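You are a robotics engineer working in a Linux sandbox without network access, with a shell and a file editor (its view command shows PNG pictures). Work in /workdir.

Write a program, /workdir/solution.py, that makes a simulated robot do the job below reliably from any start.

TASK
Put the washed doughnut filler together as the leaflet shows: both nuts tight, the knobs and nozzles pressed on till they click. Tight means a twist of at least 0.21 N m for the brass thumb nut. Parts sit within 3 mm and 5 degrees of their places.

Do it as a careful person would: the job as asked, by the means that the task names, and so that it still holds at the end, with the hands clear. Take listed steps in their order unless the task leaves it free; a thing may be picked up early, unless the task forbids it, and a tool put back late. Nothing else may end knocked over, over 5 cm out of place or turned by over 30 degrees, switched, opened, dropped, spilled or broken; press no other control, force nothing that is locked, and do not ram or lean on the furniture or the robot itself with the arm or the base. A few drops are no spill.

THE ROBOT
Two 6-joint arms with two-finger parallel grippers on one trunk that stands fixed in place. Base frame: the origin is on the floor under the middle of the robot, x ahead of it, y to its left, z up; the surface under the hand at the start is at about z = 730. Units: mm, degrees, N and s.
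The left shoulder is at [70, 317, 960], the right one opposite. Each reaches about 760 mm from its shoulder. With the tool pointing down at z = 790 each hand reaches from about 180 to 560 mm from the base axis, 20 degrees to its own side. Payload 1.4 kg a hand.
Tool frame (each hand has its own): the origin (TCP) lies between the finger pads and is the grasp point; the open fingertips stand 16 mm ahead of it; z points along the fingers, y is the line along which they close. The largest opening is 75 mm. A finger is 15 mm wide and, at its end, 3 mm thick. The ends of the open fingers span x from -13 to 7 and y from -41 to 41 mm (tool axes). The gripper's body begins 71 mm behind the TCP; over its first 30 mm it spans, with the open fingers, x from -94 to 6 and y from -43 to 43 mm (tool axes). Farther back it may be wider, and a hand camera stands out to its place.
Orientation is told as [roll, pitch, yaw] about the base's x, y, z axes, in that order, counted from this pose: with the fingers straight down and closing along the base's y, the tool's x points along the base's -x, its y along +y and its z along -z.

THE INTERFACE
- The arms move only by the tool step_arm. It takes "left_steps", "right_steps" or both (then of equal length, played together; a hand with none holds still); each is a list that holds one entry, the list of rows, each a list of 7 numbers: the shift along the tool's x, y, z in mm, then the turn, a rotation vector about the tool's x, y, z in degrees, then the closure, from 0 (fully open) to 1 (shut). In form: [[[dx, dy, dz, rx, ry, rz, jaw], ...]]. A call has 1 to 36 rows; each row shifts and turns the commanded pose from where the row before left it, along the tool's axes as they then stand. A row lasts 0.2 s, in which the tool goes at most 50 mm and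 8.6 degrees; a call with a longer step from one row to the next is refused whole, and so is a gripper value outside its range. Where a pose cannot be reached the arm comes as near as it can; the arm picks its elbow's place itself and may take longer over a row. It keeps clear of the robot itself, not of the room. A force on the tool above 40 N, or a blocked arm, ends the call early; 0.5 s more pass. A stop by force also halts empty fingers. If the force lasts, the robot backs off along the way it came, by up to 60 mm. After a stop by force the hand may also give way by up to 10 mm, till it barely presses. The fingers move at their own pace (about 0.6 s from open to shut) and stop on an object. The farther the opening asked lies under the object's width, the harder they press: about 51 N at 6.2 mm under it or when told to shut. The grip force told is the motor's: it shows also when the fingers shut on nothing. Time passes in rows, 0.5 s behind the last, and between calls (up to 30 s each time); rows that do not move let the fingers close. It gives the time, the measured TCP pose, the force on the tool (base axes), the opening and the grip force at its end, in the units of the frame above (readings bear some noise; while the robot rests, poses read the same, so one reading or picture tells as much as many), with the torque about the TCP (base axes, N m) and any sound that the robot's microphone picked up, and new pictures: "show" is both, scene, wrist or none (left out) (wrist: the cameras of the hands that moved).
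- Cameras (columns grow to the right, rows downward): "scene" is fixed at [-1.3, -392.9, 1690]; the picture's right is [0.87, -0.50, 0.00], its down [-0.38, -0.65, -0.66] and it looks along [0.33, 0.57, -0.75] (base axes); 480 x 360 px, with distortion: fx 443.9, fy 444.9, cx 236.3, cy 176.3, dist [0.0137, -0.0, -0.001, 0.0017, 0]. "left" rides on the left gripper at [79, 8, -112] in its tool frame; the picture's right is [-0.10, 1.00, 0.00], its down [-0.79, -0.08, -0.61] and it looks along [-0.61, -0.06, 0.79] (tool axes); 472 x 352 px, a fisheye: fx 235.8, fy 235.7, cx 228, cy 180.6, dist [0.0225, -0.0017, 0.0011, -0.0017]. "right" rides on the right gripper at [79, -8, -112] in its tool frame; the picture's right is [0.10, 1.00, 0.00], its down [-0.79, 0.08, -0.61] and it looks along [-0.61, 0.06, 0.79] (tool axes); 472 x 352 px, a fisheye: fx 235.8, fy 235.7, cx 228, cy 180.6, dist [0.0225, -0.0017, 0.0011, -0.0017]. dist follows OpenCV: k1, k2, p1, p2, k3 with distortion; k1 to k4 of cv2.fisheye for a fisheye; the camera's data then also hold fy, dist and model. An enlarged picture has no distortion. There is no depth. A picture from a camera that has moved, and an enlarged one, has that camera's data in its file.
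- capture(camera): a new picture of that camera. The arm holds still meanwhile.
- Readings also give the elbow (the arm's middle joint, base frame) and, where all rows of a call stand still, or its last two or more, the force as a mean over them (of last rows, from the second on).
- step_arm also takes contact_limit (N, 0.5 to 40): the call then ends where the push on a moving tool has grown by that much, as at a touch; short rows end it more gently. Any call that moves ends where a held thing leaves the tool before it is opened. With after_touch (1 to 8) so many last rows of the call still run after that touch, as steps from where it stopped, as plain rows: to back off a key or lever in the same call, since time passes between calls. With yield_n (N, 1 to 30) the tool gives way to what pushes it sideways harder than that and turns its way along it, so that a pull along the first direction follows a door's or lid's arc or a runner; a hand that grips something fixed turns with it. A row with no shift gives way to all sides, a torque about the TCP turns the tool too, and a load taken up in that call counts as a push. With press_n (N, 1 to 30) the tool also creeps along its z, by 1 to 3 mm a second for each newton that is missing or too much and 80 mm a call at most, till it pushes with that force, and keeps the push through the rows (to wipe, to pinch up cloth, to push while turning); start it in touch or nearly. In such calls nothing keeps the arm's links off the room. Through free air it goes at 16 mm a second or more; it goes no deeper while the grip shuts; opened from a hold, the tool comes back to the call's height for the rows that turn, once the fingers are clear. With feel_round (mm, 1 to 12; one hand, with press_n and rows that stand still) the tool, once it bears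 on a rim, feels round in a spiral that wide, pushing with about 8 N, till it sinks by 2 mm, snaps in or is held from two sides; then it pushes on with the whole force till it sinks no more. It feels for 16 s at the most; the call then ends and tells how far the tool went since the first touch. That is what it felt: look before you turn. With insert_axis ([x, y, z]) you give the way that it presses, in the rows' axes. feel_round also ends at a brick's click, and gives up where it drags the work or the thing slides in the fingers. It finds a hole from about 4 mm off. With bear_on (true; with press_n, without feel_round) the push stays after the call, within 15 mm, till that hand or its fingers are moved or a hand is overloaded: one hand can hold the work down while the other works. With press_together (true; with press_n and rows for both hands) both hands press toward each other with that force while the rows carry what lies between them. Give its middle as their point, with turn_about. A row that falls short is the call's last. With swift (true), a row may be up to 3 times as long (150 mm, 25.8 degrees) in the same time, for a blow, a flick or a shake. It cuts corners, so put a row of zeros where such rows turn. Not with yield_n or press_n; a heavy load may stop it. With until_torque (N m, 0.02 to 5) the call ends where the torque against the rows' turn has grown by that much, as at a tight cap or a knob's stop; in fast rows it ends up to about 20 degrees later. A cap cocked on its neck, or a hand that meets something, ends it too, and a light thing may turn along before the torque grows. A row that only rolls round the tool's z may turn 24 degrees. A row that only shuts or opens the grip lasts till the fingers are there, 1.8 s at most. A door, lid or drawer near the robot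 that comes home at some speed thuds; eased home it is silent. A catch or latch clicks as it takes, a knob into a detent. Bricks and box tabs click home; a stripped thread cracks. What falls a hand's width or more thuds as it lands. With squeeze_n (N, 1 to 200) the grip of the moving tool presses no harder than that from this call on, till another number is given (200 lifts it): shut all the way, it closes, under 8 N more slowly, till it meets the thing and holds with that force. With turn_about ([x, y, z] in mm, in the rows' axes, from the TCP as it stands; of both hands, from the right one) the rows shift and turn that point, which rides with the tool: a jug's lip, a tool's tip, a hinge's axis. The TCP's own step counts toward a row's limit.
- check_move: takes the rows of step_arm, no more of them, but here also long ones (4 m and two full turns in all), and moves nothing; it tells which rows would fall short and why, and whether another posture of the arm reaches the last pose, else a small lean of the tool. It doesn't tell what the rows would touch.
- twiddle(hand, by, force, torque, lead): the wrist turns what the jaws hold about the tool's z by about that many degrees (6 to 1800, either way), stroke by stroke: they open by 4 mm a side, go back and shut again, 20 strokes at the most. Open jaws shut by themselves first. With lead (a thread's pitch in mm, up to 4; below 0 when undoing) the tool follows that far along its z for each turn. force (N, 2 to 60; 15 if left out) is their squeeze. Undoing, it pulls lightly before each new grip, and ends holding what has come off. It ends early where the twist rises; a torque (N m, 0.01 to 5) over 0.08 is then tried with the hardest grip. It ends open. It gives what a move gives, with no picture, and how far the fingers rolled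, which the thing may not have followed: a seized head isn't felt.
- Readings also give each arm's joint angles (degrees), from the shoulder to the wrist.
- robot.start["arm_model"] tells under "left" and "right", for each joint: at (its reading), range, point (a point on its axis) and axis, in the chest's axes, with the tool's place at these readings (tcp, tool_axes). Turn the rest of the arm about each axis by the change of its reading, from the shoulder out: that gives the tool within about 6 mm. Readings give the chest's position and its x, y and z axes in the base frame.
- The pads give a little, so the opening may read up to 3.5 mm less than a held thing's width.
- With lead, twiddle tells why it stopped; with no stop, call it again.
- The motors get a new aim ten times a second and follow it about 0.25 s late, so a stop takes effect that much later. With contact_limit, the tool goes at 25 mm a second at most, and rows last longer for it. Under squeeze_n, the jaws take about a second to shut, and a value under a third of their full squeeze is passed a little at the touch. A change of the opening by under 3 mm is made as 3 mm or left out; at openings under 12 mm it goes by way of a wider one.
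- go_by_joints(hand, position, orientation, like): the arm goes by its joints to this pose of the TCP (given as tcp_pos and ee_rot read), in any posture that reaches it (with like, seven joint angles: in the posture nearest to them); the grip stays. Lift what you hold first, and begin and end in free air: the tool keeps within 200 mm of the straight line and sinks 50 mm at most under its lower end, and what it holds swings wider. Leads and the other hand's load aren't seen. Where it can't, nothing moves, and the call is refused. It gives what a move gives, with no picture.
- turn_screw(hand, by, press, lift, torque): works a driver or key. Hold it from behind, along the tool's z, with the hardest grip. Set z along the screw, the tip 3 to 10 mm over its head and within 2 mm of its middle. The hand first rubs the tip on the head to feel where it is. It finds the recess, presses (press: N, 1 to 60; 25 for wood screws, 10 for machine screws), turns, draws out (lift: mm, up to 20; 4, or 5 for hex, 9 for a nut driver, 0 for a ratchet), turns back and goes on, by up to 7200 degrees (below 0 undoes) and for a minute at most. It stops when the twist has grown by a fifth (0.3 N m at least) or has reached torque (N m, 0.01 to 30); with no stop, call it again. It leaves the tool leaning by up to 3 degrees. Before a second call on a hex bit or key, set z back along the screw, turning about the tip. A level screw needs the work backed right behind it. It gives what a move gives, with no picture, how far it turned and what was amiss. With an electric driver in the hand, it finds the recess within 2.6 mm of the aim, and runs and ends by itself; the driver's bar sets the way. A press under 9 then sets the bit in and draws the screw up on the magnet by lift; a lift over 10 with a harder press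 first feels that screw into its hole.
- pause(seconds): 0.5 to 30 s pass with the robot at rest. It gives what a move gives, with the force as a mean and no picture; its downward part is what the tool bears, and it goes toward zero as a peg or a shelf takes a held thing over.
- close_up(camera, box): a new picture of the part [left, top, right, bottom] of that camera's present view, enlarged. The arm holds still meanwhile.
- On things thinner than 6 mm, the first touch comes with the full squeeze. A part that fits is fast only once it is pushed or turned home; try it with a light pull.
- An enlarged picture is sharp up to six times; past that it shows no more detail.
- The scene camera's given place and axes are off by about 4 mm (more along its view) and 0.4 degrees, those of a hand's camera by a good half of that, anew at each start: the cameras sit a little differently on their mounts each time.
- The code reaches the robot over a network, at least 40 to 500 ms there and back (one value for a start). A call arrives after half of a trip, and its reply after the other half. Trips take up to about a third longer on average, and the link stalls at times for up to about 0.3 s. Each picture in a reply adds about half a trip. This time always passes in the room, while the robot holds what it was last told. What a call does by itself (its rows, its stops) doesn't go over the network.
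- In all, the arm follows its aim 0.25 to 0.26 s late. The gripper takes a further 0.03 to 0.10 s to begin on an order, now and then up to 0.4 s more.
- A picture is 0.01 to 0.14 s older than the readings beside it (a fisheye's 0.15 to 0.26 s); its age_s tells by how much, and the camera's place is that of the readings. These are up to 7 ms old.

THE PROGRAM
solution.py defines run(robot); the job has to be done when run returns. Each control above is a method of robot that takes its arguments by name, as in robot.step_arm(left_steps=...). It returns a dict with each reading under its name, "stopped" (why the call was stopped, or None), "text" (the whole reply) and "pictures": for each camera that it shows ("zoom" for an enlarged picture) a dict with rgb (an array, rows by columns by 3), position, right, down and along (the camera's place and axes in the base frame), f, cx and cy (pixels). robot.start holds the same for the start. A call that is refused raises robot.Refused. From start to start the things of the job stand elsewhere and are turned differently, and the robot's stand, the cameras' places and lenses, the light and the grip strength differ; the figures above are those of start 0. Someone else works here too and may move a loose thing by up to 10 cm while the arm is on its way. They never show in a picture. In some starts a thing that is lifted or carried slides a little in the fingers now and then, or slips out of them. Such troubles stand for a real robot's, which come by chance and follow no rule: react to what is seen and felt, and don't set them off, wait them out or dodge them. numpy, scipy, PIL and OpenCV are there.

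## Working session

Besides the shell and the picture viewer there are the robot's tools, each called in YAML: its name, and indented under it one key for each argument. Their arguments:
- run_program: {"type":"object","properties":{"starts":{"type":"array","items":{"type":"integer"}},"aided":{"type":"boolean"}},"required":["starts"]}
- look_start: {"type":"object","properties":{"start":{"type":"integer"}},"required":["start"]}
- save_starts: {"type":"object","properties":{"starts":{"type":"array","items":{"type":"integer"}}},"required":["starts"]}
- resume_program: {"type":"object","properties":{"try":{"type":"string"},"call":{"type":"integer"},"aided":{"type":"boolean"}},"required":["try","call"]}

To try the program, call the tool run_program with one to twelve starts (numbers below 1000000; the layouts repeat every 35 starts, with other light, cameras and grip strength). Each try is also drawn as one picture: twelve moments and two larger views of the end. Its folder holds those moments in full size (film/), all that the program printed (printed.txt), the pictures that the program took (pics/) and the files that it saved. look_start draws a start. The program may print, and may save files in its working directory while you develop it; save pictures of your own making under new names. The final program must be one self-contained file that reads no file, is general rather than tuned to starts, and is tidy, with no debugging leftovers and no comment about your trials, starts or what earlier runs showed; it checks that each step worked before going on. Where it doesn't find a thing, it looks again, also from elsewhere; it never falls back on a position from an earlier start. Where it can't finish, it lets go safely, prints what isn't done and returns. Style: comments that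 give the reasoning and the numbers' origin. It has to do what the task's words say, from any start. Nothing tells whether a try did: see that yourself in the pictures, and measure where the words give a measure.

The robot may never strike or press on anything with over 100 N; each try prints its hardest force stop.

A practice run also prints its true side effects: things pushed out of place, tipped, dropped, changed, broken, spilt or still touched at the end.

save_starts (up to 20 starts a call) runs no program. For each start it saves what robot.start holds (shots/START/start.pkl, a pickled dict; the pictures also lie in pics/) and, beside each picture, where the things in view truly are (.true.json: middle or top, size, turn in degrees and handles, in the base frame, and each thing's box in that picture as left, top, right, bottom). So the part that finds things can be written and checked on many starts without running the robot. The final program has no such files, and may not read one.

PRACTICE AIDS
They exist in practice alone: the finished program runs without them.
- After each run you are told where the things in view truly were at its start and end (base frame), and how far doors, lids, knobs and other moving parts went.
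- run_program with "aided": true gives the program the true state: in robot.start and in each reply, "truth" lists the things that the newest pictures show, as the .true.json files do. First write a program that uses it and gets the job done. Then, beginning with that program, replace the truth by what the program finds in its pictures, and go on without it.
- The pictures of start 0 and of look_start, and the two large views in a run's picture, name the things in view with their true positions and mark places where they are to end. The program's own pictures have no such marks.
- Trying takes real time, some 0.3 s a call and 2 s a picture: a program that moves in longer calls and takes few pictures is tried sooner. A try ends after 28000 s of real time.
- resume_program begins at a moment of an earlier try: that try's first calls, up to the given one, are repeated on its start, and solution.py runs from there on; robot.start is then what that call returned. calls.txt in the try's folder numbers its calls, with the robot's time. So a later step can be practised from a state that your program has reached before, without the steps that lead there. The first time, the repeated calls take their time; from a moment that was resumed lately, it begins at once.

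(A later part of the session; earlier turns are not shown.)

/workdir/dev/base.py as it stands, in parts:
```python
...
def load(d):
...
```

View /workdir/runs/056_start392/film.png

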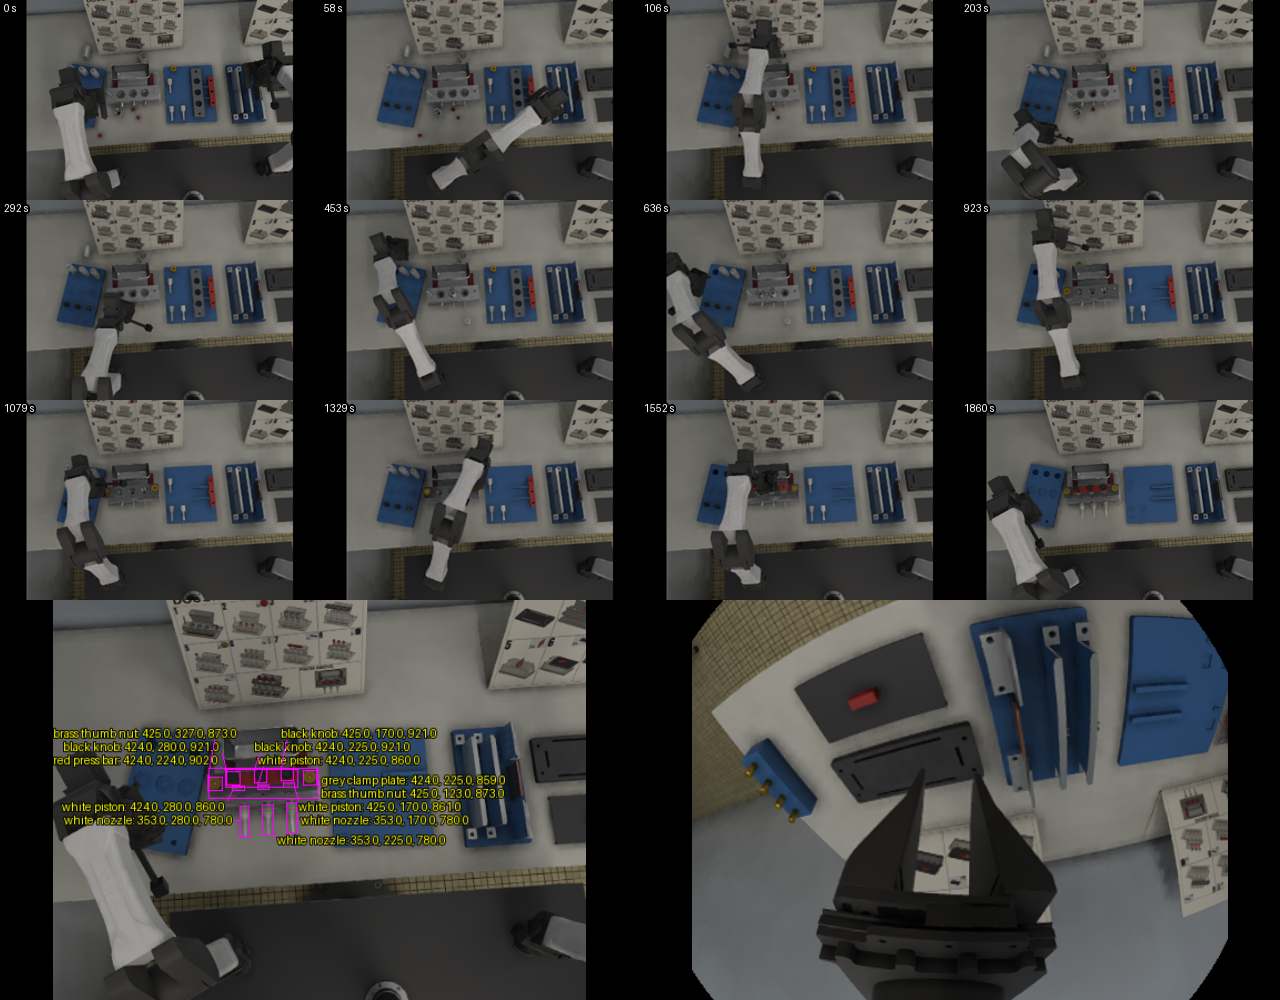

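```bash
cd /workdir && cat src/f_arm.py
```

```text
# ---------------------------------------------------------------------------------------------
# An arm
# ---------------------------------------------------------------------------------------------
DOWN = np.diag([-1.0, 1, -1, 1])    # the tool with its fingers straight down
BACK_OFF = 45.0                     # the hand comes and goes along its fingers by this much
CLEAR, GRAZING = 0.8, -0.7          # the room that the fingers should have, and will do if nothing else helps
# From robot.start["arm_model"]: the way to each joint, its axis, and the way on to the TCP.
LINKS = shift([(0, 0, 0), (20, 0, 0), (0, 0, 264), (245, 0, 60), (0, 0, -74), (0, 0, 0)])
AXES = np.array([Z, Y, Y, Y, X, Z])
FLANGE = shift((-44, 0, -166.3)) @ DOWN
# The joints' ranges, counted from those links, less 4 degrees for the readings' errors.
LOWEST, HIGHEST = np.array([[-140, -84, -62, -174, -84, -114], [140, 114, 81, -6, 84, 114]])
# The joints are springs (N m a degree, from the force readings), and stick till their aim leads
# by the angles of FRICTION. Sideways the tool gives some 5 mm for a newton, so it is pushed by
# leading each joint's aim by just the angle that the wanted force takes.
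STIFFNESS = np.radians([80, 80, 80, 10, 10, 10])
FRICTION = np.array([0.18, 0.38, 0.28, 0.33, 0.16, 0.2])
LEVERS = np.array([6, 7, 6, 3, 3, 1.5])    # about how far the hand moves for a degree of each joint
# A finger from its tip backward: z, how far it reaches toward -x, and how thick it is.
FINGER = np.array([(16, -8.5, 2.8), (11, -12.5, 3.7), (6, -16, 4.5), (0, -20.5, 5.5), (-7, -27, 6.7),
                   (-15, -34, 8.7), (-25, -43, 13), (-36, -56, 18), (-49, -85, 22), (-62, -92, 22)])


def finger_shape(side):
    """The outline that a finger shows its camera; y counts from the finger's inner face."""
    shape = Shape(2.5)
    inner = [(3, 0.15, 16), (-8, 0.15, 16), (-19, 0.15, 1.5), (-42, 1.6, -24.5)]
    outer = [(4.5, 2.8, 16), (5, 7.6, -12.5), (4.2, 17.3, -37)]
    for corners in np.array(inner) * [1, side, 1], np.array(outer) * [1, side, 1]:
        for a, b in zip(corners, corners[1:]):
            shape.line(a, b)
    shape.line((3.7, 0.5 * side, 16), (3.7, 2.3 * side, 16))
    return shape


def hand_spheres():
    """Spheres (x, y, z, radius) that cover the hand, each with the side to which it opens."""
    rows = []
    for z in (14.6, 10.5, 6, 1, -5, -12, -21, -32, -44, -57):
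        far, thick = (np.interp(-z, -FINGER[:, 0], FINGER[:, i]) for i in (1, 2))
        r = thick / 2
        rows += [(x, side * r, z, r, side) for side in (1, -1)
                 for x in np.linspace(far + r, 5 - r, 3 if z > 0 else 4)]
    rows += [(x, side * y, z, 2, side) for x, z in ((-85, -48), (-93, -55), (-93, -63))    # the fingers' heels
             for y in (2, 20) for side in (1, -1)]
    # Farther from the fingertips the pose is less sure, so these are 3 mm larger than the parts.
    rows += [(x, side * 24, -74, 3, side) for x in (-94, -44, 6) for side in (1, -1)]      # carriers
    rows += [(*corner, 3, 0) for corner in lattice((-94, 6), (-43, 43), (-71, -101))]      # palm
    rows += [(*middle, 23, 0) for middle in lattice((-75, -44, -13), (-24, 24), [-89])]
    rows += [(-44, 0, -125, 34, 0), (-44, 0, -166, 37, 0), (-85, 0, -120, 22, 0)]          # motors
    rows += [(85, y, -123, 21, 0) for y in (-9, 9)] + [(x, 0, -112, 14, 0) for x in (20, 48)]    # camera
    rows += [(x, y, z, 4, 0) for x, z in ((88, -102), (101, -128), (69, -119)) for y in (-26, 26)]
    return np.array(rows)


HAND = hand_spheres()
# The corners of camera, fingers and palm that the robot keeps off its own stand.
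CORNERS = np.array([(x, y, z) for x, z in ((88, -102), (94, -115), (101, -128), (75, -148)) for y in (26, -10)]
                   + [(x, side * y, z) for side in (1, -1) for x, y, z in
                      ((6, 20, 16), (6, 25, -14), (6, 42, -55), (6, 43, -100), (-92, 42, -52))], float)
# Spheres that cover the arm's long links, and the motor that stands out ahead of the wrist.
UPPER_ARM = np.array([(0, 0, z, 45.0) for z in (70, 140, 210, 280)])
FOREARM = np.array([(x, 0, 60.0, 45) for x in (65, 125, 185, 245)])
WRIST = np.array([(45, 0, -30, 26), (55, 0, -74, 34), *[(82, 20 * y, 20 * z - 74, 15) for y, z, _ in circle(6)]])


def joints_of(poses, shoulder):
    """Joint angles for tool poses, as the motors would read them; NaN where out of reach."""
    wrist = apply(poses, np.array([[-44, 0, -166.3]]))[..., 0, :] - shoulder
    swivel = np.degrees(np.arctan2(wrist[..., 1], wrist[..., 0]))
    axes = turn(Z, -swivel) @ poses @ DOWN
    pitch = np.arctan2(axes[..., 0, 2], axes[..., 2, 2])
    out = norm(wrist[..., :2]) - 20 + 74 * np.sin(pitch)
    up = wrist[..., 2] + 74 * np.cos(pitch)
    forearm = np.hypot(245, 60)
    cosine = (out ** 2 + up ** 2 - 264 ** 2 - forearm ** 2) / (2 * 264 * forearm)
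    bend = np.arccos(np.where(np.abs(cosine) < 1, cosine, np.nan))
    lean = np.arctan2(out, up) - np.arctan2(forearm * np.sin(bend), 264 + forearm * np.cos(bend))
    elbow = bend + np.arctan2(60, 245) - np.pi / 2
    angles = [lean, elbow, pitch - lean - elbow, np.arcsin(np.clip(-axes[..., 1, 2], -1, 1)),
              np.arctan2(axes[..., 1, 0], axes[..., 1, 1])]
    return np.stack([swivel, *np.degrees(angles)], -1)


def leeway(joints):
    """How far the joint nearest to its limit is from it; below 0 where out of reach."""
    return np.nan_to_num(np.minimum(joints - LOWEST, HIGHEST - joints).min(-1), nan=-90)


def tool_at(arm, azimuth, radius, height, tilt, yaw=0.0):
    """A pose told round the arm's shoulder: tilt leans the fingertips away from it."""
    place = shift(np.stack(np.broadcast_arrays(radius, 0, height), -1))
    return shift(arm.shoulder * [1, 1, 0]) @ turn(Z, azimuth) @ place @ turn(Y, -tilt) @ turn(Z, yaw) @ DOWN


class Mishap(Exception):
    """A step did not go as meant."""


class Arm:
    # What is left of the readings' error once the joints' offsets are known. It changes over
    # some 100 mm of travel.
    WOBBLE = (0.7, 0.7, 0.7, 0.17, 0.17, 0.17)

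    def __init__(self, robot, scene, side):
        self.robot, self.scene, self.side = robot, scene, side
        self.shoulder = np.array([60.0, 300 if side == "left" else -300, 960])
        # Each joint reads up to a few degrees wrong, and the whole arm sags a little.
        self.foot = scene.add(None, np.eye(4), (2, 2, 1, 0.7, 0.7, 0))
        self.foot.motion = shift(self.shoulder)
        self.links = []
        for axis in AXES:
            doubt = np.concatenate([[0.6] * 3, 0.25 + 1.4 * axis])
            self.links.append(scene.add(([self.foot] + self.links)[-1], np.eye(4), doubt))
        self.flange = scene.add(self.links[-1], np.eye(4), (2.5, 2.5, 2.5, 0.3, 0.3, 1.5))
        self.flange.motion = FLANGE
        self.hand = scene.add(self.flange, np.eye(4), self.WOBBLE)
        self.fingers = [Frame(self.hand, np.eye(4), None, finger_shape(side)) for side in (1, -1)]
        self.reading, self.jaw, self.load, self.clicks = None, 0.0, None, 0
        self.read(robot.start)
        self.aims, self.bias = self.joints, np.zeros(6)
        picture = robot.start["pictures"][side]
        self.camera = scene.add(self.hand, inverse(self.reading) @ camera_of(picture), (2, 2, 2, 0.25, 0.25, 0.25))
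        self.lens = View(picture, self.camera)    # to tell what a pose would show
        self.white, self.other, self.chance = None, None, np.random.default_rng(0)
        self.snags = np.zeros((0, 6))    # joint readings that the arm has failed to get to
        self.margin = CLEAR              # the least room for the fingers round a part

    def read(self, reply):
        """Take in a reply's readings."""
        self.reply, before = reply, self.reading
        self.reading = shift(reply[self.side + "_tcp_pos"])
        angles = Rotation.from_euler("xyz", reply[self.side + "_ee_rot"], degrees=True)
        self.reading[:3, :3] = angles.as_matrix() @ DOWN[:3, :3]
        self.joints = joints_of(self.reading, self.shoulder)
        self.opening = reply[self.side + "_grip_width"]
        for link, motion in zip(self.links, LINKS @ turn(AXES, self.joints)):
            link.motion = motion
        for finger, side in zip(self.fingers, (1, -1)):
            finger.motion = shift(side * self.opening / 2 * Y)
        if before is not None:
            travel = norm(twist_between(before, self.reading, place_of(before)) * [1, 1, 1, 3, 3, 3])
            self.scene.fade(self.hand, np.exp(-travel / 150), self.WOBBLE)

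    def chain(self, joints, true=True):
        """The poses of the six links and of the tool at these joint readings."""
        pose, poses = (self.foot.pose if true else self.foot.motion), []
        for i, link in enumerate(self.links):
            pose = pose @ LINKS[i] @ turn(AXES[i], joints[..., i]) @ (link.local if true else np.eye(4))
            poses.append(pose)
        return poses + [pose @ FLANGE @ (self.flange.local @ self.hand.local if true else np.eye(4))]

    def blinds(self, open_fingers=False):
        """The corners of the hand's parts that stand in its camera's view."""
        wide = self.opening / 2 + 20
        pieces = [np.vstack([lattice((-60, 7), (-wide, 0, wide), [-56]), lattice((-60, 15), (-45, 45), (-75, -130))])]
        if not open_fingers:
            corners = np.array([(x, y, z) for z, far, thick in FINGER for x in (far, 5) for y in (0, thick)])
            pieces += [(corners + self.opening / 2 * Y) * [1, side, 1] for side in (1, -1)]
        return [apply(self.hand.pose, piece) for piece in pieces]

    def view(self, picture):
        if self.white is None:   # the first picture, over the bench, shows how the camera sits on the hand
            view = View(picture, self.camera, self.blinds(True))
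            self.scene.fit(self.fingers, [view], 8, 10, self.scene.first_guess(self.fingers, view))
            self.white = view.white
        return View(picture, self.camera, self.blinds(), self.white)

    def screens(self):
        """Boxes that cover the arm, as it stands in the fixed camera's view."""
        shape = Shape()
        for (front, _, _), (back, far, thick) in zip(FINGER, [*FINGER[1:-1], (-78, -94, 27)]):
            for side in 1, -1:
                faces = side * (self.opening / 2 + np.array([-1, thick + 2]))
                shape.box((far - 2, 7), sorted(faces), (back, front + 2))
        covers = zip([self.hand, *self.links[1:4]], (HAND[HAND[:, 3] > 13], UPPER_ARM, FOREARM, WRIST), (3, 15, 15, 8))
        return shape.solids_at(self.hand.pose) + [(frame.pose @ shift(sphere[:3]), np.full(3, sphere[3] + more), False)
                                                  for frame, spheres, more in covers for sphere in spheres]

    def readings_for(self, poses):
        """The joint readings at which the tool truly has these poses."""
        joints = joints_of(poses, self.shoulder)
        for _ in range(2):
            joints = np.where(np.isnan(joints).any(-1, keepdims=True), (LOWEST + HIGHEST) / 2, joints)
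            miss = inverse(self.chain(joints)[-1]) @ self.chain(joints, False)[-1]
            joints = joints_of(poses @ miss, self.shoulder)
        return joints

    def spare(self, joints):
        """The leeway in degrees, or the mm left to the stand less 4, whichever is less."""
        links = self.chain(np.nan_to_num(joints), False)
        corners = gap(STAND.solids, apply(links[-1], CORNERS * [1, np.sign(self.shoulder[1]), 1]))
        wrist = gap(STAND.solids, np.stack([place_of(links[3]), place_of(links[4])], -2), 80) - 45
        # A joint's stop goes by its true angle, the robot's own limit by its reading.
        offsets = (turn_of(np.array([link.local for link in self.links])) * AXES).sum(1)
        return np.min([leeway(joints), leeway(joints + offsets), corners.min(-1) - 4, wrist.min(-1) - 4], 0)

    def first_free(self, poses):
        """The first of these poses that the arm has reach and room for, or else the best of them."""
        joints = self.readings_for(poses)
        room = self.gaps(np.nan_to_num(joints), self.opening, self.scene.solids([self.load])).min(1)
        return poses[np.argmax(np.minimum(self.spare(joints), room).clip(max=1))]

    def gaps(self, joints, opening, solids, loaded=False):
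        """How far each sphere of the arm, and each point of its load, is from the solids."""
        links = self.chain(joints)
        hand = HAND[:, :3] + np.multiply.outer(np.divide(opening, 2), HAND[:, 4:] * Y)
        gaps = [gap(solids, apply(links[-1], hand), 57) - HAND[:, 3]]
        gaps += [gap(solids, apply(link, spheres[:, :3]), 65) - spheres[:, 3]
                 for link, spheres in ((links[2], FOREARM), (links[3], WRIST))]
        if loaded and self.load:
            gaps.append(gap(solids + STAND.solids, apply(links[-1] @ self.load.local, self.load.shape.hull), 22) - 2)
        return np.concatenate(gaps, -1)

    def call(self, control, **arguments):
        try:
            reply = getattr(self.robot, control)(**arguments)
        except self.robot.Refused as refusal:
            raise Mishap(f"a move was refused: {refusal}") from None
        self.read(reply)
        self.clicks += "snap" in str(reply.get("heard"))
        return reply

    def relax(self):
        """Command the pose that the arm has. That ends any push, and makes the command known."""
        self.aims, reply = self.joints, self.reply
        self.call("go_by_joints", hand=self.side, position=list(reply[self.side + "_tcp_pos"]),
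                  orientation=list(reply[self.side + "_ee_rot"]))

    def play(self, aims, **options):
        """Command these joint angles, one row for each set."""
        poses = self.chain(np.array([self.aims, *aims]), False)[-1]
        steps = inverse(poses[:-1]) @ poses[1:]
        rows = np.column_stack([place_of(steps), turn_of(steps), [self.jaw] * len(steps)])
        self.aims = aims[-1]
        for first in range(0, len(rows), 36):
            options[self.side + "_steps"] = [rows[first:first + 36].tolist()]
            reply = self.call("step_arm", **options)
            stopped = reply["stopped"] or ("out of reach" in reply["text"] and "the arm fell short")
            if stopped:
                self.relax()
            if self.load and self.opening < min(self.load.gripped - 3, 0.75 * self.load.gripped):
                part, self.load = self.load, None
                part.has_fallen = True
                self.scene.lose(part)
                if self.opening > 2:    # it has sunk onto something, and they have shut on a thinner piece of it
                    self.back_off(part.grasp.opening)
                raise Mishap(f"the {part.kind.name} slipped out of the fingers")
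            if stopped:
                raise Mishap(stopped)

    def grip(self, opening, squeeze=200):
        self.jaw = float(np.clip(1 - opening / 75, 0, 1))
        self.play([self.aims], squeeze_n=squeeze)

    def held(self):
        """The grasp on the load, as it has turned out."""
        return Grasp(inverse(self.load.local), self.load.grasp.width, self.load.grasp.opening)

    def give(self, force, point, torque=0 * Z):
        """How far each joint's aim has to lead for a force at a point (N) and a torque (N m)."""
        links = np.array(self.chain(self.joints)[:6])
        axes = (links[:, :3, :3] @ AXES[..., None])[..., 0]
        return (np.cross(axes, point - place_of(links)) @ force / 1000 + axes @ torque) / STIFFNESS

    def sag(self):
        """The lead that carries the arm's unbalanced weight and its load."""
        return self.bias + (self.give(self.load.kind.weight * Z, place_of(self.load.pose)) if self.load else 0)

    def steer(self, corners, pace, rest=1, **options):
        """Take the aims through these corners at `pace` mm a row, setting off and stopping gently."""
        aims = np.vstack([np.linspace(a, b, 40) for a, b in zip([self.aims, *corners], corners)])
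        poses = self.chain(aims, False)[-1]
        steps = inverse(poses[:-1]) @ poses[1:]
        # A degree counts as 5 mm, which keeps a row under its limits of 50 mm and 8.6 degrees.
        way = np.cumsum([0, *np.maximum(norm(place_of(steps)), 5 * norm(turn_of(steps)))])
        count = np.arange(int(way[-1] / pace) + 3)
        speeds = np.minimum(np.minimum(count, count[::-1]) + 1, 3)
        marks = way[-1] * np.cumsum([*speeds, *[0] * rest]) / speeds.sum()
        self.play(np.transpose([np.interp(marks, way, angles) for angles in aims.T]), **options)

    def thrust(self, force, point):
        """Push for a moment. Leading the arm that far for longer would be taken for a blocked arm."""
        rise = np.linspace(0, 1, 2 + int(norm(force) / 4))    # 4 N take up to 35 mm and 7.5 degrees
        self.play(self.aims + np.outer([*rise[1:], 1, 1, *rise[-2::-1]], self.give(force, point)))

    def follow(self, corners, pace, **options):
        """Go through these joint readings in free air. Each aim leads by the joint's friction."""
        corners, start, sag = np.array(corners), self.joints, self.sag()
        legs = np.diff([start, *corners], axis=0)
        lead, leads = (self.aims - start - sag).clip(-FRICTION / 2, FRICTION / 2), []
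        for leg in legs:
            lead = np.where(np.abs(leg) > 0.1, FRICTION * np.tanh(leg / 0.25), lead)
            leads.append(lead)
        self.snags = np.vstack([self.snags, corners[-1]])    # till it has got there
        self.steer(corners + leads + sag, pace, **options)
        if np.abs(corners[-1] - self.joints).max() > 3:    # once more, from a command that is surely known
            self.relax()
            self.steer([corners[-1] + lead + sag], 12)
        miss = corners[-1] - self.joints
        if np.abs(miss).max() > 3:
            self.relax()
            raise Mishap("the arm did not get where it was sent")
        self.bias, self.snags = (self.bias + 0.2 * miss.clip(-1, 1)).clip(-1.5, 1.5), self.snags[:-1]

    def glide(self, target, pace=12):
        """Go straight to a pose near by."""
        count = 1 + int(norm(place_of(target) - place_of(self.hand.pose)) / 15)
        joints = self.readings_for(between(self.hand.pose, target, np.linspace(0, 1, count + 1)[1:]))
        if self.spare(joints).min() < min(-6, self.spare(self.joints) - 1):
            raise Mishap("a pose is out of reach")
        self.follow(joints, pace)

    def settle(self, target, within, tries=4):
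        """Glide to a pose, and again as long as the joints' friction leaves the tool off it."""
        for _ in range(tries):
            self.glide(target, 8)
            miss = twist_between(self.hand.pose, target, place_of(target))
            note("settle", miss)
            if norm(miss[:3] * [1, 1, 0.6]) < within and norm(miss[3:]) < within:
                break

    def back_off(self, opening):
        """End any push, open the fingers, and draw them back."""
        self.steer([self.joints + self.sag()], 10, 0)
        self.grip(opening)
        self.glide(self.first_free(self.hand.pose @ shift(np.outer((BACK_OFF, 35, 25), -Z))))

    def park(self):
        """Hold the hand high up and to its own side."""
        joints = joints_of(tool_at(self, 25 * np.sign(self.shoulder[1]), 260, 1000, 4), self.shoulder)
        if np.abs(joints - self.joints).max() > 4:
            self.find_way(joints)

    def travel(self, target):
        """Go to a pose far off. Only one arm is over the bench at a time, so the two never meet."""
        joints = self.readings_for(target)
        if self.spare(joints) < -4:
            raise Mishap("a pose is out of reach")
        self.other.park()
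        self.find_way(joints)

    def find_way(self, goal):
        """Go to joint readings by way of two corners, which are bred at random till the way is short and clear."""
        ends = np.array([self.joints, goal])
        solids, opening = self.scene.solids([self.load]), max(self.opening, 75 * (1 - self.jaw))

        def room(joints):
            return np.concatenate([self.gaps(joints, opening, solids, True), self.spare(joints)[..., None] + 10], -1)

        def judge(starts, stops, shares):
            """The costs of legs, and by how much they come too near to things."""
            joints = starts[..., None, :] + shares[:, None] * (stops - starts)[..., None, :]
            gaps, from_ends = room(joints), norm((joints[..., None, :] - ends) * LEVERS)[..., None]
            # All should keep 18 mm off and must keep the least, but near an end no more than it does there.
            lack = ((at_ends + 0.15 * from_ends).min(-2).clip(max=18) - gaps).clip(0)
            fault = ((at_ends + 0.02 * from_ends - slack).min(-2).clip(max=least) - gaps).clip(0).max(-1).sum(-1)
            return norm((stops - starts) * LEVERS) * (1 + (lack.max(-1) ** 2).mean(-1) / 4) + 300 * fault, fault

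        # Leaning the shoulder back lifts the hand, and bending the elbow draws it in.
        lifts = [ends + (0, -lean, bend, lean - bend, 0, 0)
                 for lean, bend in ((0, 0), (8, 0), (18, 0), (30, 8), (42, 20), (8, -15))]
        lifts += [self.readings_for(shift(up * Z) @ self.chain(ends)[-1] @ shift(-back * Z))
                  for up, back in ((70, 0), (15, 70))]
        lifts = np.where(np.isnan(lifts).any(-1, keepdims=True), ends, lifts)
        at_ends, near_end = room(ends), np.linspace(0.2, 1, 10) ** 2
        between_corners = np.linspace(0, 1, 8 + int(norm((goal - self.joints) * LEVERS) / 25))
        # Out of a nook there is no wide way, so narrower ones are allowed by and by.
        for (least, slack), generation in itertools.product([(7, 1), (3, 2), (1, 3), (0, 5)], range(20)):
            if not generation:
                corners = lattice(lifts[:, 0], lifts[:, 1])
            corners = corners.clip(LOWEST - 2, HIGHEST + 2)
            costs, faults = (np.sum(judge(ends, corners, near_end), 2)
                             + judge(corners[:, 0], corners[:, 1], between_corners))
            best = costs.argmin()
            length = norm(np.diff([ends[0], *corners[best], ends[1]], axis=0) * LEVERS).sum()
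            if not faults[best] and (costs[best] < (1.3 + 0.3 * generation) * length + 30 or generation > 15):
                note("travel", generation + 20 * (7 - least), length, costs[best])
                is_narrow = costs[best] > 2 * length + 30    # then it is taken at half the pace
                return self.follow([*corners[best], ends[1]], (28 if self.load else 38) / (1 + is_narrow))
            steps = np.geomspace(2, 150, 24)[:, None, None] * self.chance.normal(size=(24, 2, 6)) / LEVERS
            corners = np.concatenate([corners[[best]], corners[best] + steps * (self.chance.random((24, 2, 1)) < 0.7)])
        raise Mishap("there is no clear way")


class Watcher:
    """The fixed camera. Enlarged, it shows from the side what a hand's camera sees only end on."""
    side, load = "scene", None
    # Things far apart are not known to fit together better than this, so each view is placed anew.
    WOBBLE = (2.5, 2.5, 2.5, 0, 0, 0)

    def __init__(self, robot, scene, arms):
        picture = robot.start["pictures"][self.side]
        self.robot, self.scene, self.arms, self.white = robot, scene, arms, None
        self.mount = scene.add(None, camera_of(picture), (5, 5, 5, 0.4, 0.4, 0.4))
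        self.camera = scene.add(self.mount, np.eye(4), self.WOBBLE)
        self.lens = View(picture, self.camera)

    def screens(self):
        return STAND.solids + [box for arm in self.arms for box in arm.screens()]

    def view(self, picture):
        self.scene.fade(self.camera, 0, self.WOBBLE)
        view = View(picture, self.camera, (), self.white, self.screens())
        self.white = view.white
        return view
```

```bash
cd /workdir && grep -v -E "^[0-9]+ [0-9.]+ s [a-z_]+$" runs/056_start392/calls.txt | head; grep -n go_by runs/056_start392/calls.txt | head -30 | tr '\n' ';'; cat dev/harness.py | head -120; cat lg
```

```text
1:1 0.8 s go_by_joints;2:2 1.7 s go_by_joints;259:259 499.8 s go_by_joints;261:261 502.3 s go_by_joints;306:306 582.5 s go_by_joints;309:309 590.8 s go_by_joints;314:314 611.1 s go_by_joints;321:321 636.7 s go_by_joints;"""Runs the sources with logging and checkpoints; resumes from a checkpoint when the robot starts mid-way."""
import os; os.environ['OMP_NUM_THREADS']='1'; os.environ['OPENBLAS_NUM_THREADS']='1'
import sys,glob,pickle,time,traceback,json,shutil
import numpy as np, cv2
cv2.setNumThreads(1)
np.set_printoptions(precision=2,suppress=True,linewidth=200)
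T0=time.time()
def P(v,k): return v
for f in sorted(glob.glob(os.environ.get('SRC','/workdir/src')+'/*.py')): exec(compile(open(f).read(),f,'exec'))
G=dict(globals())
IDS={id(v):('g',k) for k,v in G.items() if isinstance(v,(Shape,Kind)) or k in('LEVEL','LEANING','SEATED','SUNK','ASKEW')}
for k,v in G.items():
    if isinstance(v,Kind): IDS[id(v.shape)]=('s',k)
S=type('S',(),dict(robot=None,job=None,n=0,f=None,pics=0,t=0))
class Pk(pickle.Pickler):
    def persistent_id(s,o):
        if isinstance(o,Rob): return ('r',0)
        if isinstance(o,Grasp):
            for k,v in G.items():
                if isinstance(v,Kind) and v.holds and any(o is g for g in grasps_of(v)): return ('gr',(k,list(grasps_of(v)).index(o)))
        return IDS.get(id(o))
class Up(pickle.Unpickler):
    def persistent_load(s,p): return S.robot if p[0]=='r' else G[p[1]] if p[0]=='g' else grasps_of(G[p[1][0]])[p[1][1]] if p[0]=='gr' else G[p[1]].shape
class Replay:
    """Gives back a run's replies in order, whatever is asked."""
    Refused=KeyError
    def __init__(s,d): s.f=open(d+'/log.pkl','rb'); s.start=s.next()[2]
    def next(s):
        n,k,r=pickle.load(s.f)
        for p in r['pictures'].values(): p['rgb']=cv2.imdecode(p['rgb'],1)
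        return n,k,r
    def __getattr__(s,n):
        def f(**k):
            m,_,r=s.next(); assert m==n,(m,n); return r
        return f
def replay(d,ck=None):
    """A job on a replayed run, from its start or from a checkpoint of that same run."""
    d=glob.glob('/workdir/runs/'+d)[0]; rp=Replay(d); S.robot=Rob(rp); S.n=0
    if ck is None: S.job=Job(S.robot); return S.job
    job=restore(d+'/ck_%s.pkl'%ck); first=int(open(d+'/dev.log').readline().split()[0]) if rp.start.get('time_s',1)>0 else 0
    for _ in range(S.n-first): pickle.load(rp.f)
    return job
class Rob:
    def __init__(s,r):
        s.r=r; s.start=r.start; s.Refused=r.Refused; s.f=None if isinstance(r,Replay) else open('log.pkl','wb'); s.dump('start',{},r.start)
    def dump(s,n,k,r):
        if not s.f: return
        r=dict(r); r['pictures']={c:{**p,'rgb':cv2.imencode('.png',p['rgb'])[1]} for c,p in r.get('pictures',{}).items()}
        pickle.dump((n,k,r),s.f); s.f.flush()
    def __getattr__(s,n):
        def f(**k):
            r=getattr(s.r,n)(**k); s.dump(n,k,r); S.n+=1; S.t=r.get('time_s',S.t)
            o={a:b for a,b in k.items() if not a.endswith('_steps') and a not in('camera','box','squeeze_n','position','orientation','hand','swift','until_torque')}
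            if o or r.get('stopped'): log('  call',n,o,'STOP' if r.get('stopped') else '',r.get('stopped') or '',extra(r))
            elif n=='step_arm' and extra(r).split(' F=')[0].strip(' |'): log('  call',n,extra(r))
            return r
        return f
def extra(r):
    skip=('time_s','left_','right_','chest','left joints','right joints','stopped')
    h='left'
    return ' | '.join(l for l in r['text'].split('\n') if not l.startswith(skip))+(' F=%s T=%s w=%s'%(r.get(h+'_mean force',r.get(h+'_contact_force')),r.get(h+'_wrist_torque'),r.get(h+'_grip_width')) if 'time_s' in r else '')
def log(*a):
    if S.f: print('%4d %4.0f %3.0f %4.0f'%(S.n,S.t,time.process_time(),time.time()-T0),*a,file=S.f,flush=True)
    else: print(*a)
def overlay(view,scene,things,sc=2,im=None,col=(0,255,0)):
    if im is None:
        im=cv2.resize(view.image,None,fx=sc,fy=sc,interpolation=cv2.INTER_CUBIC); m=cv2.resize(view.clear,None,fx=sc,fy=sc,interpolation=0)==0; im[m]=im[m]*.8+[0,0,30]
    if not things: return im
    sol=scene.solids(things)+[s for t in things for s in t.shape.solids_at(t.pose)]
    for t,m in zip(things,scene.samples(view,things,sol)):
        if not m.any(): continue
        p,tg=(a[m] for a in t.shape.outline(t.pose,view.eye)); u,al,ac=view.lines(p,tg)
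        for a,b in zip(u,al):
            q=(a+.5)*sc-.5; cv2.line(im,tuple(np.round((q-1.2*b)*16).astype(int)),tuple(np.round((q+1.2*b)*16).astype(int)),col,1,cv2.LINE_AA,4)
    return im
def fmt(x):
    if isinstance(x,Frame): return '%s%s'%(x.kind.name if hasattr(x,'kind') else 'frame',fmt(x.pose))
    if isinstance(x,np.ndarray) and x.shape==(4,4): return '(%.1f,%.1f,%.1f|z %.2f,%.2f,%.2f|x %.2f,%.2f,%.2f)'%(*place_of(x),*x[:3,2],*x[:3,0])
    if isinstance(x,(float,np.floating)): return '%.2f'%x
    if isinstance(x,(list,tuple)): return '['+' '.join(fmt(y) for y in x)+']'
    if isinstance(x,(dict,View)): return ''
    return str(x)
def snap(view,things,tag=''):
    if not S.f: return
    os.makedirs('ov',exist_ok=True)
    cv2.imwrite('ov/%04d%s.jpg'%(S.n,tag),overlay(view,S.job.scene,things,1.5)[...,::-1],[1,88])
def note(what,*a):
    if what=='look':
        arm,view,things,m,e=a; snap(view,things); log('  look',arm.side[0],'f%d'%view.focal[0],'%.2f of %d'%(m/(e+1e-9),e)); return
    if what=='inspect':
        [snap(v,[Frame(None,a[2],None,a[0].shape)],'i'+'s'*i) for i,v in enumerate(a[-1])]; log(what,a[0].kind.name,fmt(a[1]),fmt(a[2])); return
    if what=='refit':
        [snap(v,[a[0]],'r'+'s'*i) for i,v in enumerate(a[-1])]; log('  refit',fmt(a[0]),fmt(a[1])); return
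    if what=='view': snap(a[0],a[1],'v'); return
    log(what,*[fmt(x) for x in a])
def checkpoint(job,name):
    for v in job.views: v.maps={}
    views=job.views
    if name!='prepared': job.views=[]
    with open('ck_%s.pkl'%name,'wb') as f: Pk(f).dump((S.n,job))
    job.views=views
    r=job.left.reply
    json.dump([S.n,S.t,r['left_tcp_pos']],open('ck_%s.json'%name,'w'))
    log('CHECKPOINT',name,'call',S.n)
def upgrade(job):
    job.left.other,job.right.other=job.right,job.left
    for a in job.left,job.right: a.snags=getattr(a,"snags",np.zeros((0,6)))
    for a in job.left,job.right:
        if not hasattr(a,'chance'): a.chance=np.random.default_rng(0)
def restore(path):
    S.n,job=Up(open(path,'rb')).load(); S.job=job
    if 'SRC' in os.environ: return job
    upgrade(job)
    if len(job.scene.cov)<Scene.SIZE: n=len(job.scene.cov); c=np.zeros((Scene.SIZE,)*2); c[:n,:n]=job.scene.cov; job.scene.cov=c
    if not hasattr(job,'watcher'):
        r=type('R',(),dict(start=Replay(os.path.dirname(path)).start)); job.watcher=Watcher(r,job.scene,(job.left,job.right)); job.watcher.robot=S.robot
        for a in job.left,job.right: a.margin=0.8; a.lens.screens=[]
        for p in job.parts: p.has_fallen=False
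        for v in job.views: v.screens=[]
    if not hasattr(job.watcher,'mount'):
#!/bin/bash
# lg RUN START [from to] : the log without the routine lines
grep -v -e go_by -e " again " -e settle -e '  look' -e ' travel ' -e 'stops so far: [0-9]* F' -e CHECKP runs/$(printf %03d $((10#$1)))_start${2:-*}/dev.log | awk -v a=${3:-0} -v b=${4:-99999} '$1>=a && $1<=b {$2="";$3="";$4="";print}' | sed -e 's/|x [-0-9.,]*)/)/g' -e 's/  */ /g' -e 's/\([0-9]\)\.[0-9]\([,|]\)/\1\2/g' -e 's/-0\.00/0/g' -e 's/0\.00/0/g'| cut -c1-${W:-130}
```

```bash
cd /workdir && sed -n 245,335p runs/056_start392/calls.txt | tr '\n' ';'; echo; ls runs/056_start392/pics | grep png | awk -F_ '$1>=280 && $1<=430' | tr '\n' ' '; sed -n 120,200p dev/harness.py; cat tmp/sol_dev.py
```

```text
245 476.1 s step_arm;246 479.4 s step_arm;247 479.7 s capture;248 480.1 s close_up;249 481.9 s step_arm;250 484.5 s step_arm;251 484.6 s capture;252 485.0 s close_up;253 485.2 s close_up;254 487.4 s step_arm;255 489.5 s step_arm;256 490.5 s step_arm;257 492.2 s step_arm;258 499.0 s step_arm;259 499.8 s go_by_joints;260 501.5 s step_arm;261 502.3 s go_by_joints;262 504.2 s step_arm;263 511.8 s step_arm;264 511.9 s capture;265 512.3 s close_up;266 514.2 s step_arm;267 514.4 s close_up;268 516.1 s step_arm;269 517.9 s step_arm;270 519.2 s step_arm;271 520.2 s step_arm;272 522.3 s step_arm;273 523.9 s step_arm;274 531.8 s step_arm;275 532.0 s capture;276 532.4 s close_up;277 535.2 s step_arm;278 535.4 s capture;279 535.8 s close_up;280 537.9 s step_arm;281 540.0 s step_arm;282 541.5 s step_arm;283 543.0 s step_arm;284 544.7 s step_arm;285 551.2 s step_arm;286 551.4 s capture;287 551.8 s close_up;288 552.1 s close_up;289 554.4 s step_arm;290 554.5 s close_up;291 554.8 s close_up;292 556.8 s step_arm;293 558.2 s step_arm;294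 559.7 s step_arm;295 561.9 s step_arm;296 563.6 s step_arm;297 565.5 s step_arm;298 566.9 s step_arm;299 568.0 s step_arm;300 570.0 s step_arm;301 571.3 s capture;302 571.8 s close_up;303 572.0 s close_up;304 579.1 s step_arm;305 581.7 s step_arm;306 582.5 s go_by_joints;307 587.3 s step_arm;308 589.9 s step_arm;309 590.8 s go_by_joints;310 595.7 s step_arm;311 601.6 s step_arm;312 606.7 s step_arm;313 610.2 s step_arm;314 611.1 s go_by_joints;315 615.4 s step_arm;316 619.0 s step_arm;317 623.3 s step_arm;318 629.1 s step_arm;319 633.1 s step_arm;320 635.8 s step_arm;321 636.7 s go_by_joints;322 640.8 s step_arm;323 645.6 s step_arm;324 645.7 s capture;325 649.3 s step_arm;326 654.1 s step_arm;327 655.8 s step_arm;328 663.5 s step_arm;329 663.7 s capture;330 664.0 s close_up;331 664.2 s close_up;332 666.3 s step_arm;333 667.0 s capture;334 667.3 s close_up;335 667.5 s close_up;
284_left.png 285_zoom.png 288_left.png 289_zoom.png 290_zoom.png 302_left.png 303_zoom.png 305_zoom.png 313_left.png 314_zoom.png 316_left.png 317_zoom.png 325_left.png 326_zoom.png 327_zoom.png 329_zoom.png 330_zoom.png 341_left.png 342_zoom.png 343_zoom.png 369_left.png 374_left.png 375_zoom.png 376_zoom.png 378_left.png 379_zoom.png 380_zoom.png 383_left.png 384_zoom.png 396_left.png 397_zoom.png 399_zoom.png 411_left.png 412_zoom.png 415_left.png 416_zoom.png 423_left.png 424_zoom.png 425_zoom.png 428_zoom.png 429_zoom.png     if not hasattr(job.watcher,'mount'):
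        sc=job.scene; w=job.watcher; n=len(sc.cov); c=np.zeros((Scene.SIZE,)*2); c[:n,:n]=sc.cov; sc.cov=c
        w.scene=sc; w.mount=w.camera; w.camera=sc.add(w.mount,np.eye(4),w.WOBBLE); w.lens.camera=w.camera
    if not hasattr(job.left.lens,'whole'):
        for a in job.left,job.right:
            l=a.lens; l.whole=np.zeros_like(l.clear); l.whole[4:-4,4:-4]=1; l.whole&=norm(np.indices(l.clear.shape).T-l.centre[::-1]).T<1.13*l.focal[0]
    return job
def run(robot,body):
    S.robot=robot=Rob(robot); S.f=open('dev.log','w'); job=None
    if robot.start.get('time_s',1)>0:
        want=json.load(open('/workdir/dev/resume.json')); start=os.getcwd().split('start')[-1].split('_')[0]
        job=restore(want[start]); log('resumed',want[start])
    try:
        if job is None:
            job=S.job=Job(robot); job.persist(None,job.prepare); checkpoint(job,'prepared')
        body(job)
    except Exception:
        log(traceback.format_exc()); print(traceback.format_exc()[-400:])
import sys; sys.path.insert(0,'/workdir/dev')
import harness as H
from harness import *
def body(job):
    try:
        for i,(name,seat,action) in enumerate(list(job.steps())[1:]):
            if i<getattr(job,'done',0): continue
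            log('STEP',i,name); job.persist(seat,action); job.done=i+1
            checkpoint(job,'s%02d'%i)
        log('ALL DONE'); print('all done')
    finally:
        job.withdraw()
H.print=lambda *a,**k: __import__('builtins').print(*a,**k) if k.get('file') or not str(a[0]).startswith('Trying') else None
def run(robot): H.run(robot,body)
```

```bash
cd /workdir && python - <<'E'
import cv2,numpy as np,glob,json
d='runs/056_start392/'
fs=sorted(glob.glob(d+'film/*.png'))
ims=[cv2.resize(cv2.imread(f),(480,360)) for f in fs[5:7]]+[cv2.resize(cv2.imread(glob.glob(d+'pics/%s_*.png'%n)[0]),(480,360)) for n in (302,316,341,369)]
ims=[np.clip(i*1.4,0,255).astype(np.uint8) for i in ims]
cv2.imwrite('tmp/s.png',np.vstack([np.hstack(ims[:3]),np.hstack(ims[3:])]))
for n in (288,302,313,316,325,341,369,374,378):
    j=json.load(open(glob.glob(d+'pics/%s_*.json'%n)[0])); print(n,j.get('position'),j.get('along'))
E
```

```text
288 [279.0, 347.2, 928.9] [0.1412, 0.0683, -0.9876]
302 [319.4, 319.4, 908.6] [-0.1487, -0.0458, -0.9878]
313 [241.2, 215.0, 980.2] [0.3108, 0.594, -0.7421]
316 [218.4, 177.9, 850.3] [0.4795, 0.7917, -0.3785]
325 [390.1, 318.6, 985.2] [0.1745, -0.272, -0.9464]
341 [379.6, 363.3, 991.7] [0.1793, -0.3245, -0.9287]
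369 [592.4, 330.6, 784.5] [0.1352, -0.9583, -0.2514]
374 [518.4, 72.7, 961.6] [0.6739, 0.4175, -0.6097]
378 [518.3, 71.9, 960.0] [0.6796, 0.4182, -0.6027]
```

View /workdir/tmp/s.png

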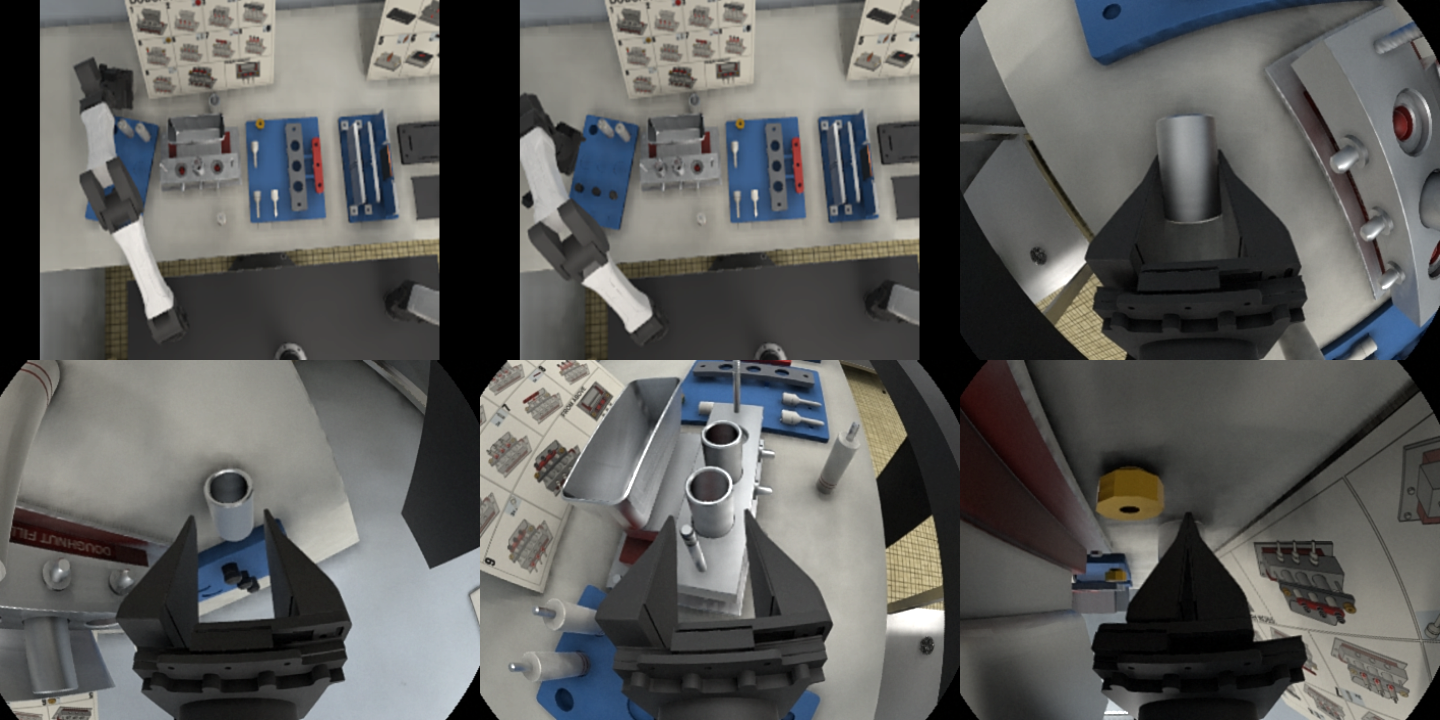

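```bash
cd /workdir && ls runs | sed 's/_.*//' | uniq -c | tr '\n' ';' | sed 's/  */ /g'; echo; for d in runs/0[3-5]*; do f=$d/dev.log; [ -f $f ] || f=$d/printed.txt; s=$(grep -o -E "the [a-z]+ slipped|held thing left" $f | awk '{print $2}' | tr '\n' ','); r=$(grep -c -E "ALL DONE|is put together" $f); res=$(grep -c resumed $f); [ -n "$s" ] && echo "$(basename $d) res=$res done=$r $s"; done; ls tmp/*.py | tr '\n' ' '; ls dev
```

```text
 1 002; 1 003; 4 005; 6 006; 2 007; 1 008; 8 009; 1 010; 1 011; 1 012; 1 013; 1 014; 1 015; 1 016; 2 017; 1 018; 1 019; 1 020; 1 021; 1 022; 1 023; 1 024; 1 025; 1 026; 1 027; 1 028; 1 029; 1 030; 1 031; 1 032; 1 033; 4 034; 2 035; 12 036; 6 037; 12 038; 12 039; 12 040; 1 041; 1 042; 1 043; 1 044; 1 045; 12 046; 1 047; 3 048; 12 049; 12 050; 12 051; 2 052; 1 053; 12 054; 12 055; 12 056;
032_start4 res=1 done=0 thing,nozzle,
037_start17 res=0 done=0 thing,piston,
040_start48 res=0 done=0 thing,nozzle,
040_start53 res=0 done=1 thing,nozzle,
040_start74 res=0 done=0 thing,barrel,thing,barrel,
046_start23 res=0 done=0 thing,
046_start24 res=0 done=0 thing,thing,
046_start25 res=0 done=0 thing,nozzle,
046_start35 res=0 done=0 thing,nut,
046_start77 res=0 done=0 thing,piston,
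049_start28 res=0 done=1 thing,barrel,
049_start32 res=0 done=1 thing,nozzle,
049_start35 res=0 done=0 thing,piston,
049_start77 res=0 done=0 thing,barrel,thing,piston,
050_start205 res=0 done=1 thing,barrel,thing,barrel,
050_start206 res=0 done=1 thing,plate,
050_start226 res=0 done=1 piston,
050_start231 res=0 done=1 thing,bar,
050_start34 res=0 done=0 thing,bar,
054_start361 res=0 done=0 thing,barrel,
054_start371 res=0 done=0 thing,barrel,thing,nut,
055_start369 res=0 done=1 thing,piston,
055_start379 res=0 done=1 thing,nozzle,
055_start381 res=0 done=1 thing,barrel,
056_start392 res=0 done=1 thing,
056_start396 res=0 done=0 plate,
tmp/ba1.py tmp/ba2.py tmp/ba3.py tmp/built.py tmp/calls.py tmp/e1.py tmp/e2.py tmp/e3.py tmp/e4.py tmp/e5.py tmp/e50.py tmp/e51.py tmp/e6.py tmp/fing.py tmp/k.py tmp/kb.py tmp/nz.py tmp/one.py tmp/pp.py tmp/raw.py tmp/rib.py tmp/rl.py tmp/sh.py tmp/sol_dev.py tmp/sol_h.py tmp/sol_prep.py tmp/solution_051.py tmp/solution_056.py tmp/t1.py tmp/t10.py tmp/t11.py tmp/t12.py tmp/t13.py tmp/t14.py tmp/t15.py tmp/t16.py tmp/t17.py tmp/t18.py tmp/t19.py tmp/t2.py tmp/t20.py tmp/t21.py tmp/t22.py tmp/t23.py tmp/t24.py tmp/t25.py tmp/t26.py tmp/t27.py tmp/t28.py tmp/t29.py tmp/t3.py tmp/t30.py tmp/t31.py tmp/t4.py tmp/t40.py tmp/t5.py tmp/t6.py tmp/t7.py tmp/t8.py tmp/t9.py tmp/taps.py tmp/tr.py tmp/tr2.py tmp/tr3.py tmp/try.py tmp/txt.py tmp/v.py tmp/x_nut.py __pycache__
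base.py
bf.py
build.py
core.py
dims.py
dry.py
ed.py
fit0.py
fix0.py
grab.py
harness.py
load.py
res.py
resume.json
rp.py
stress.py
```

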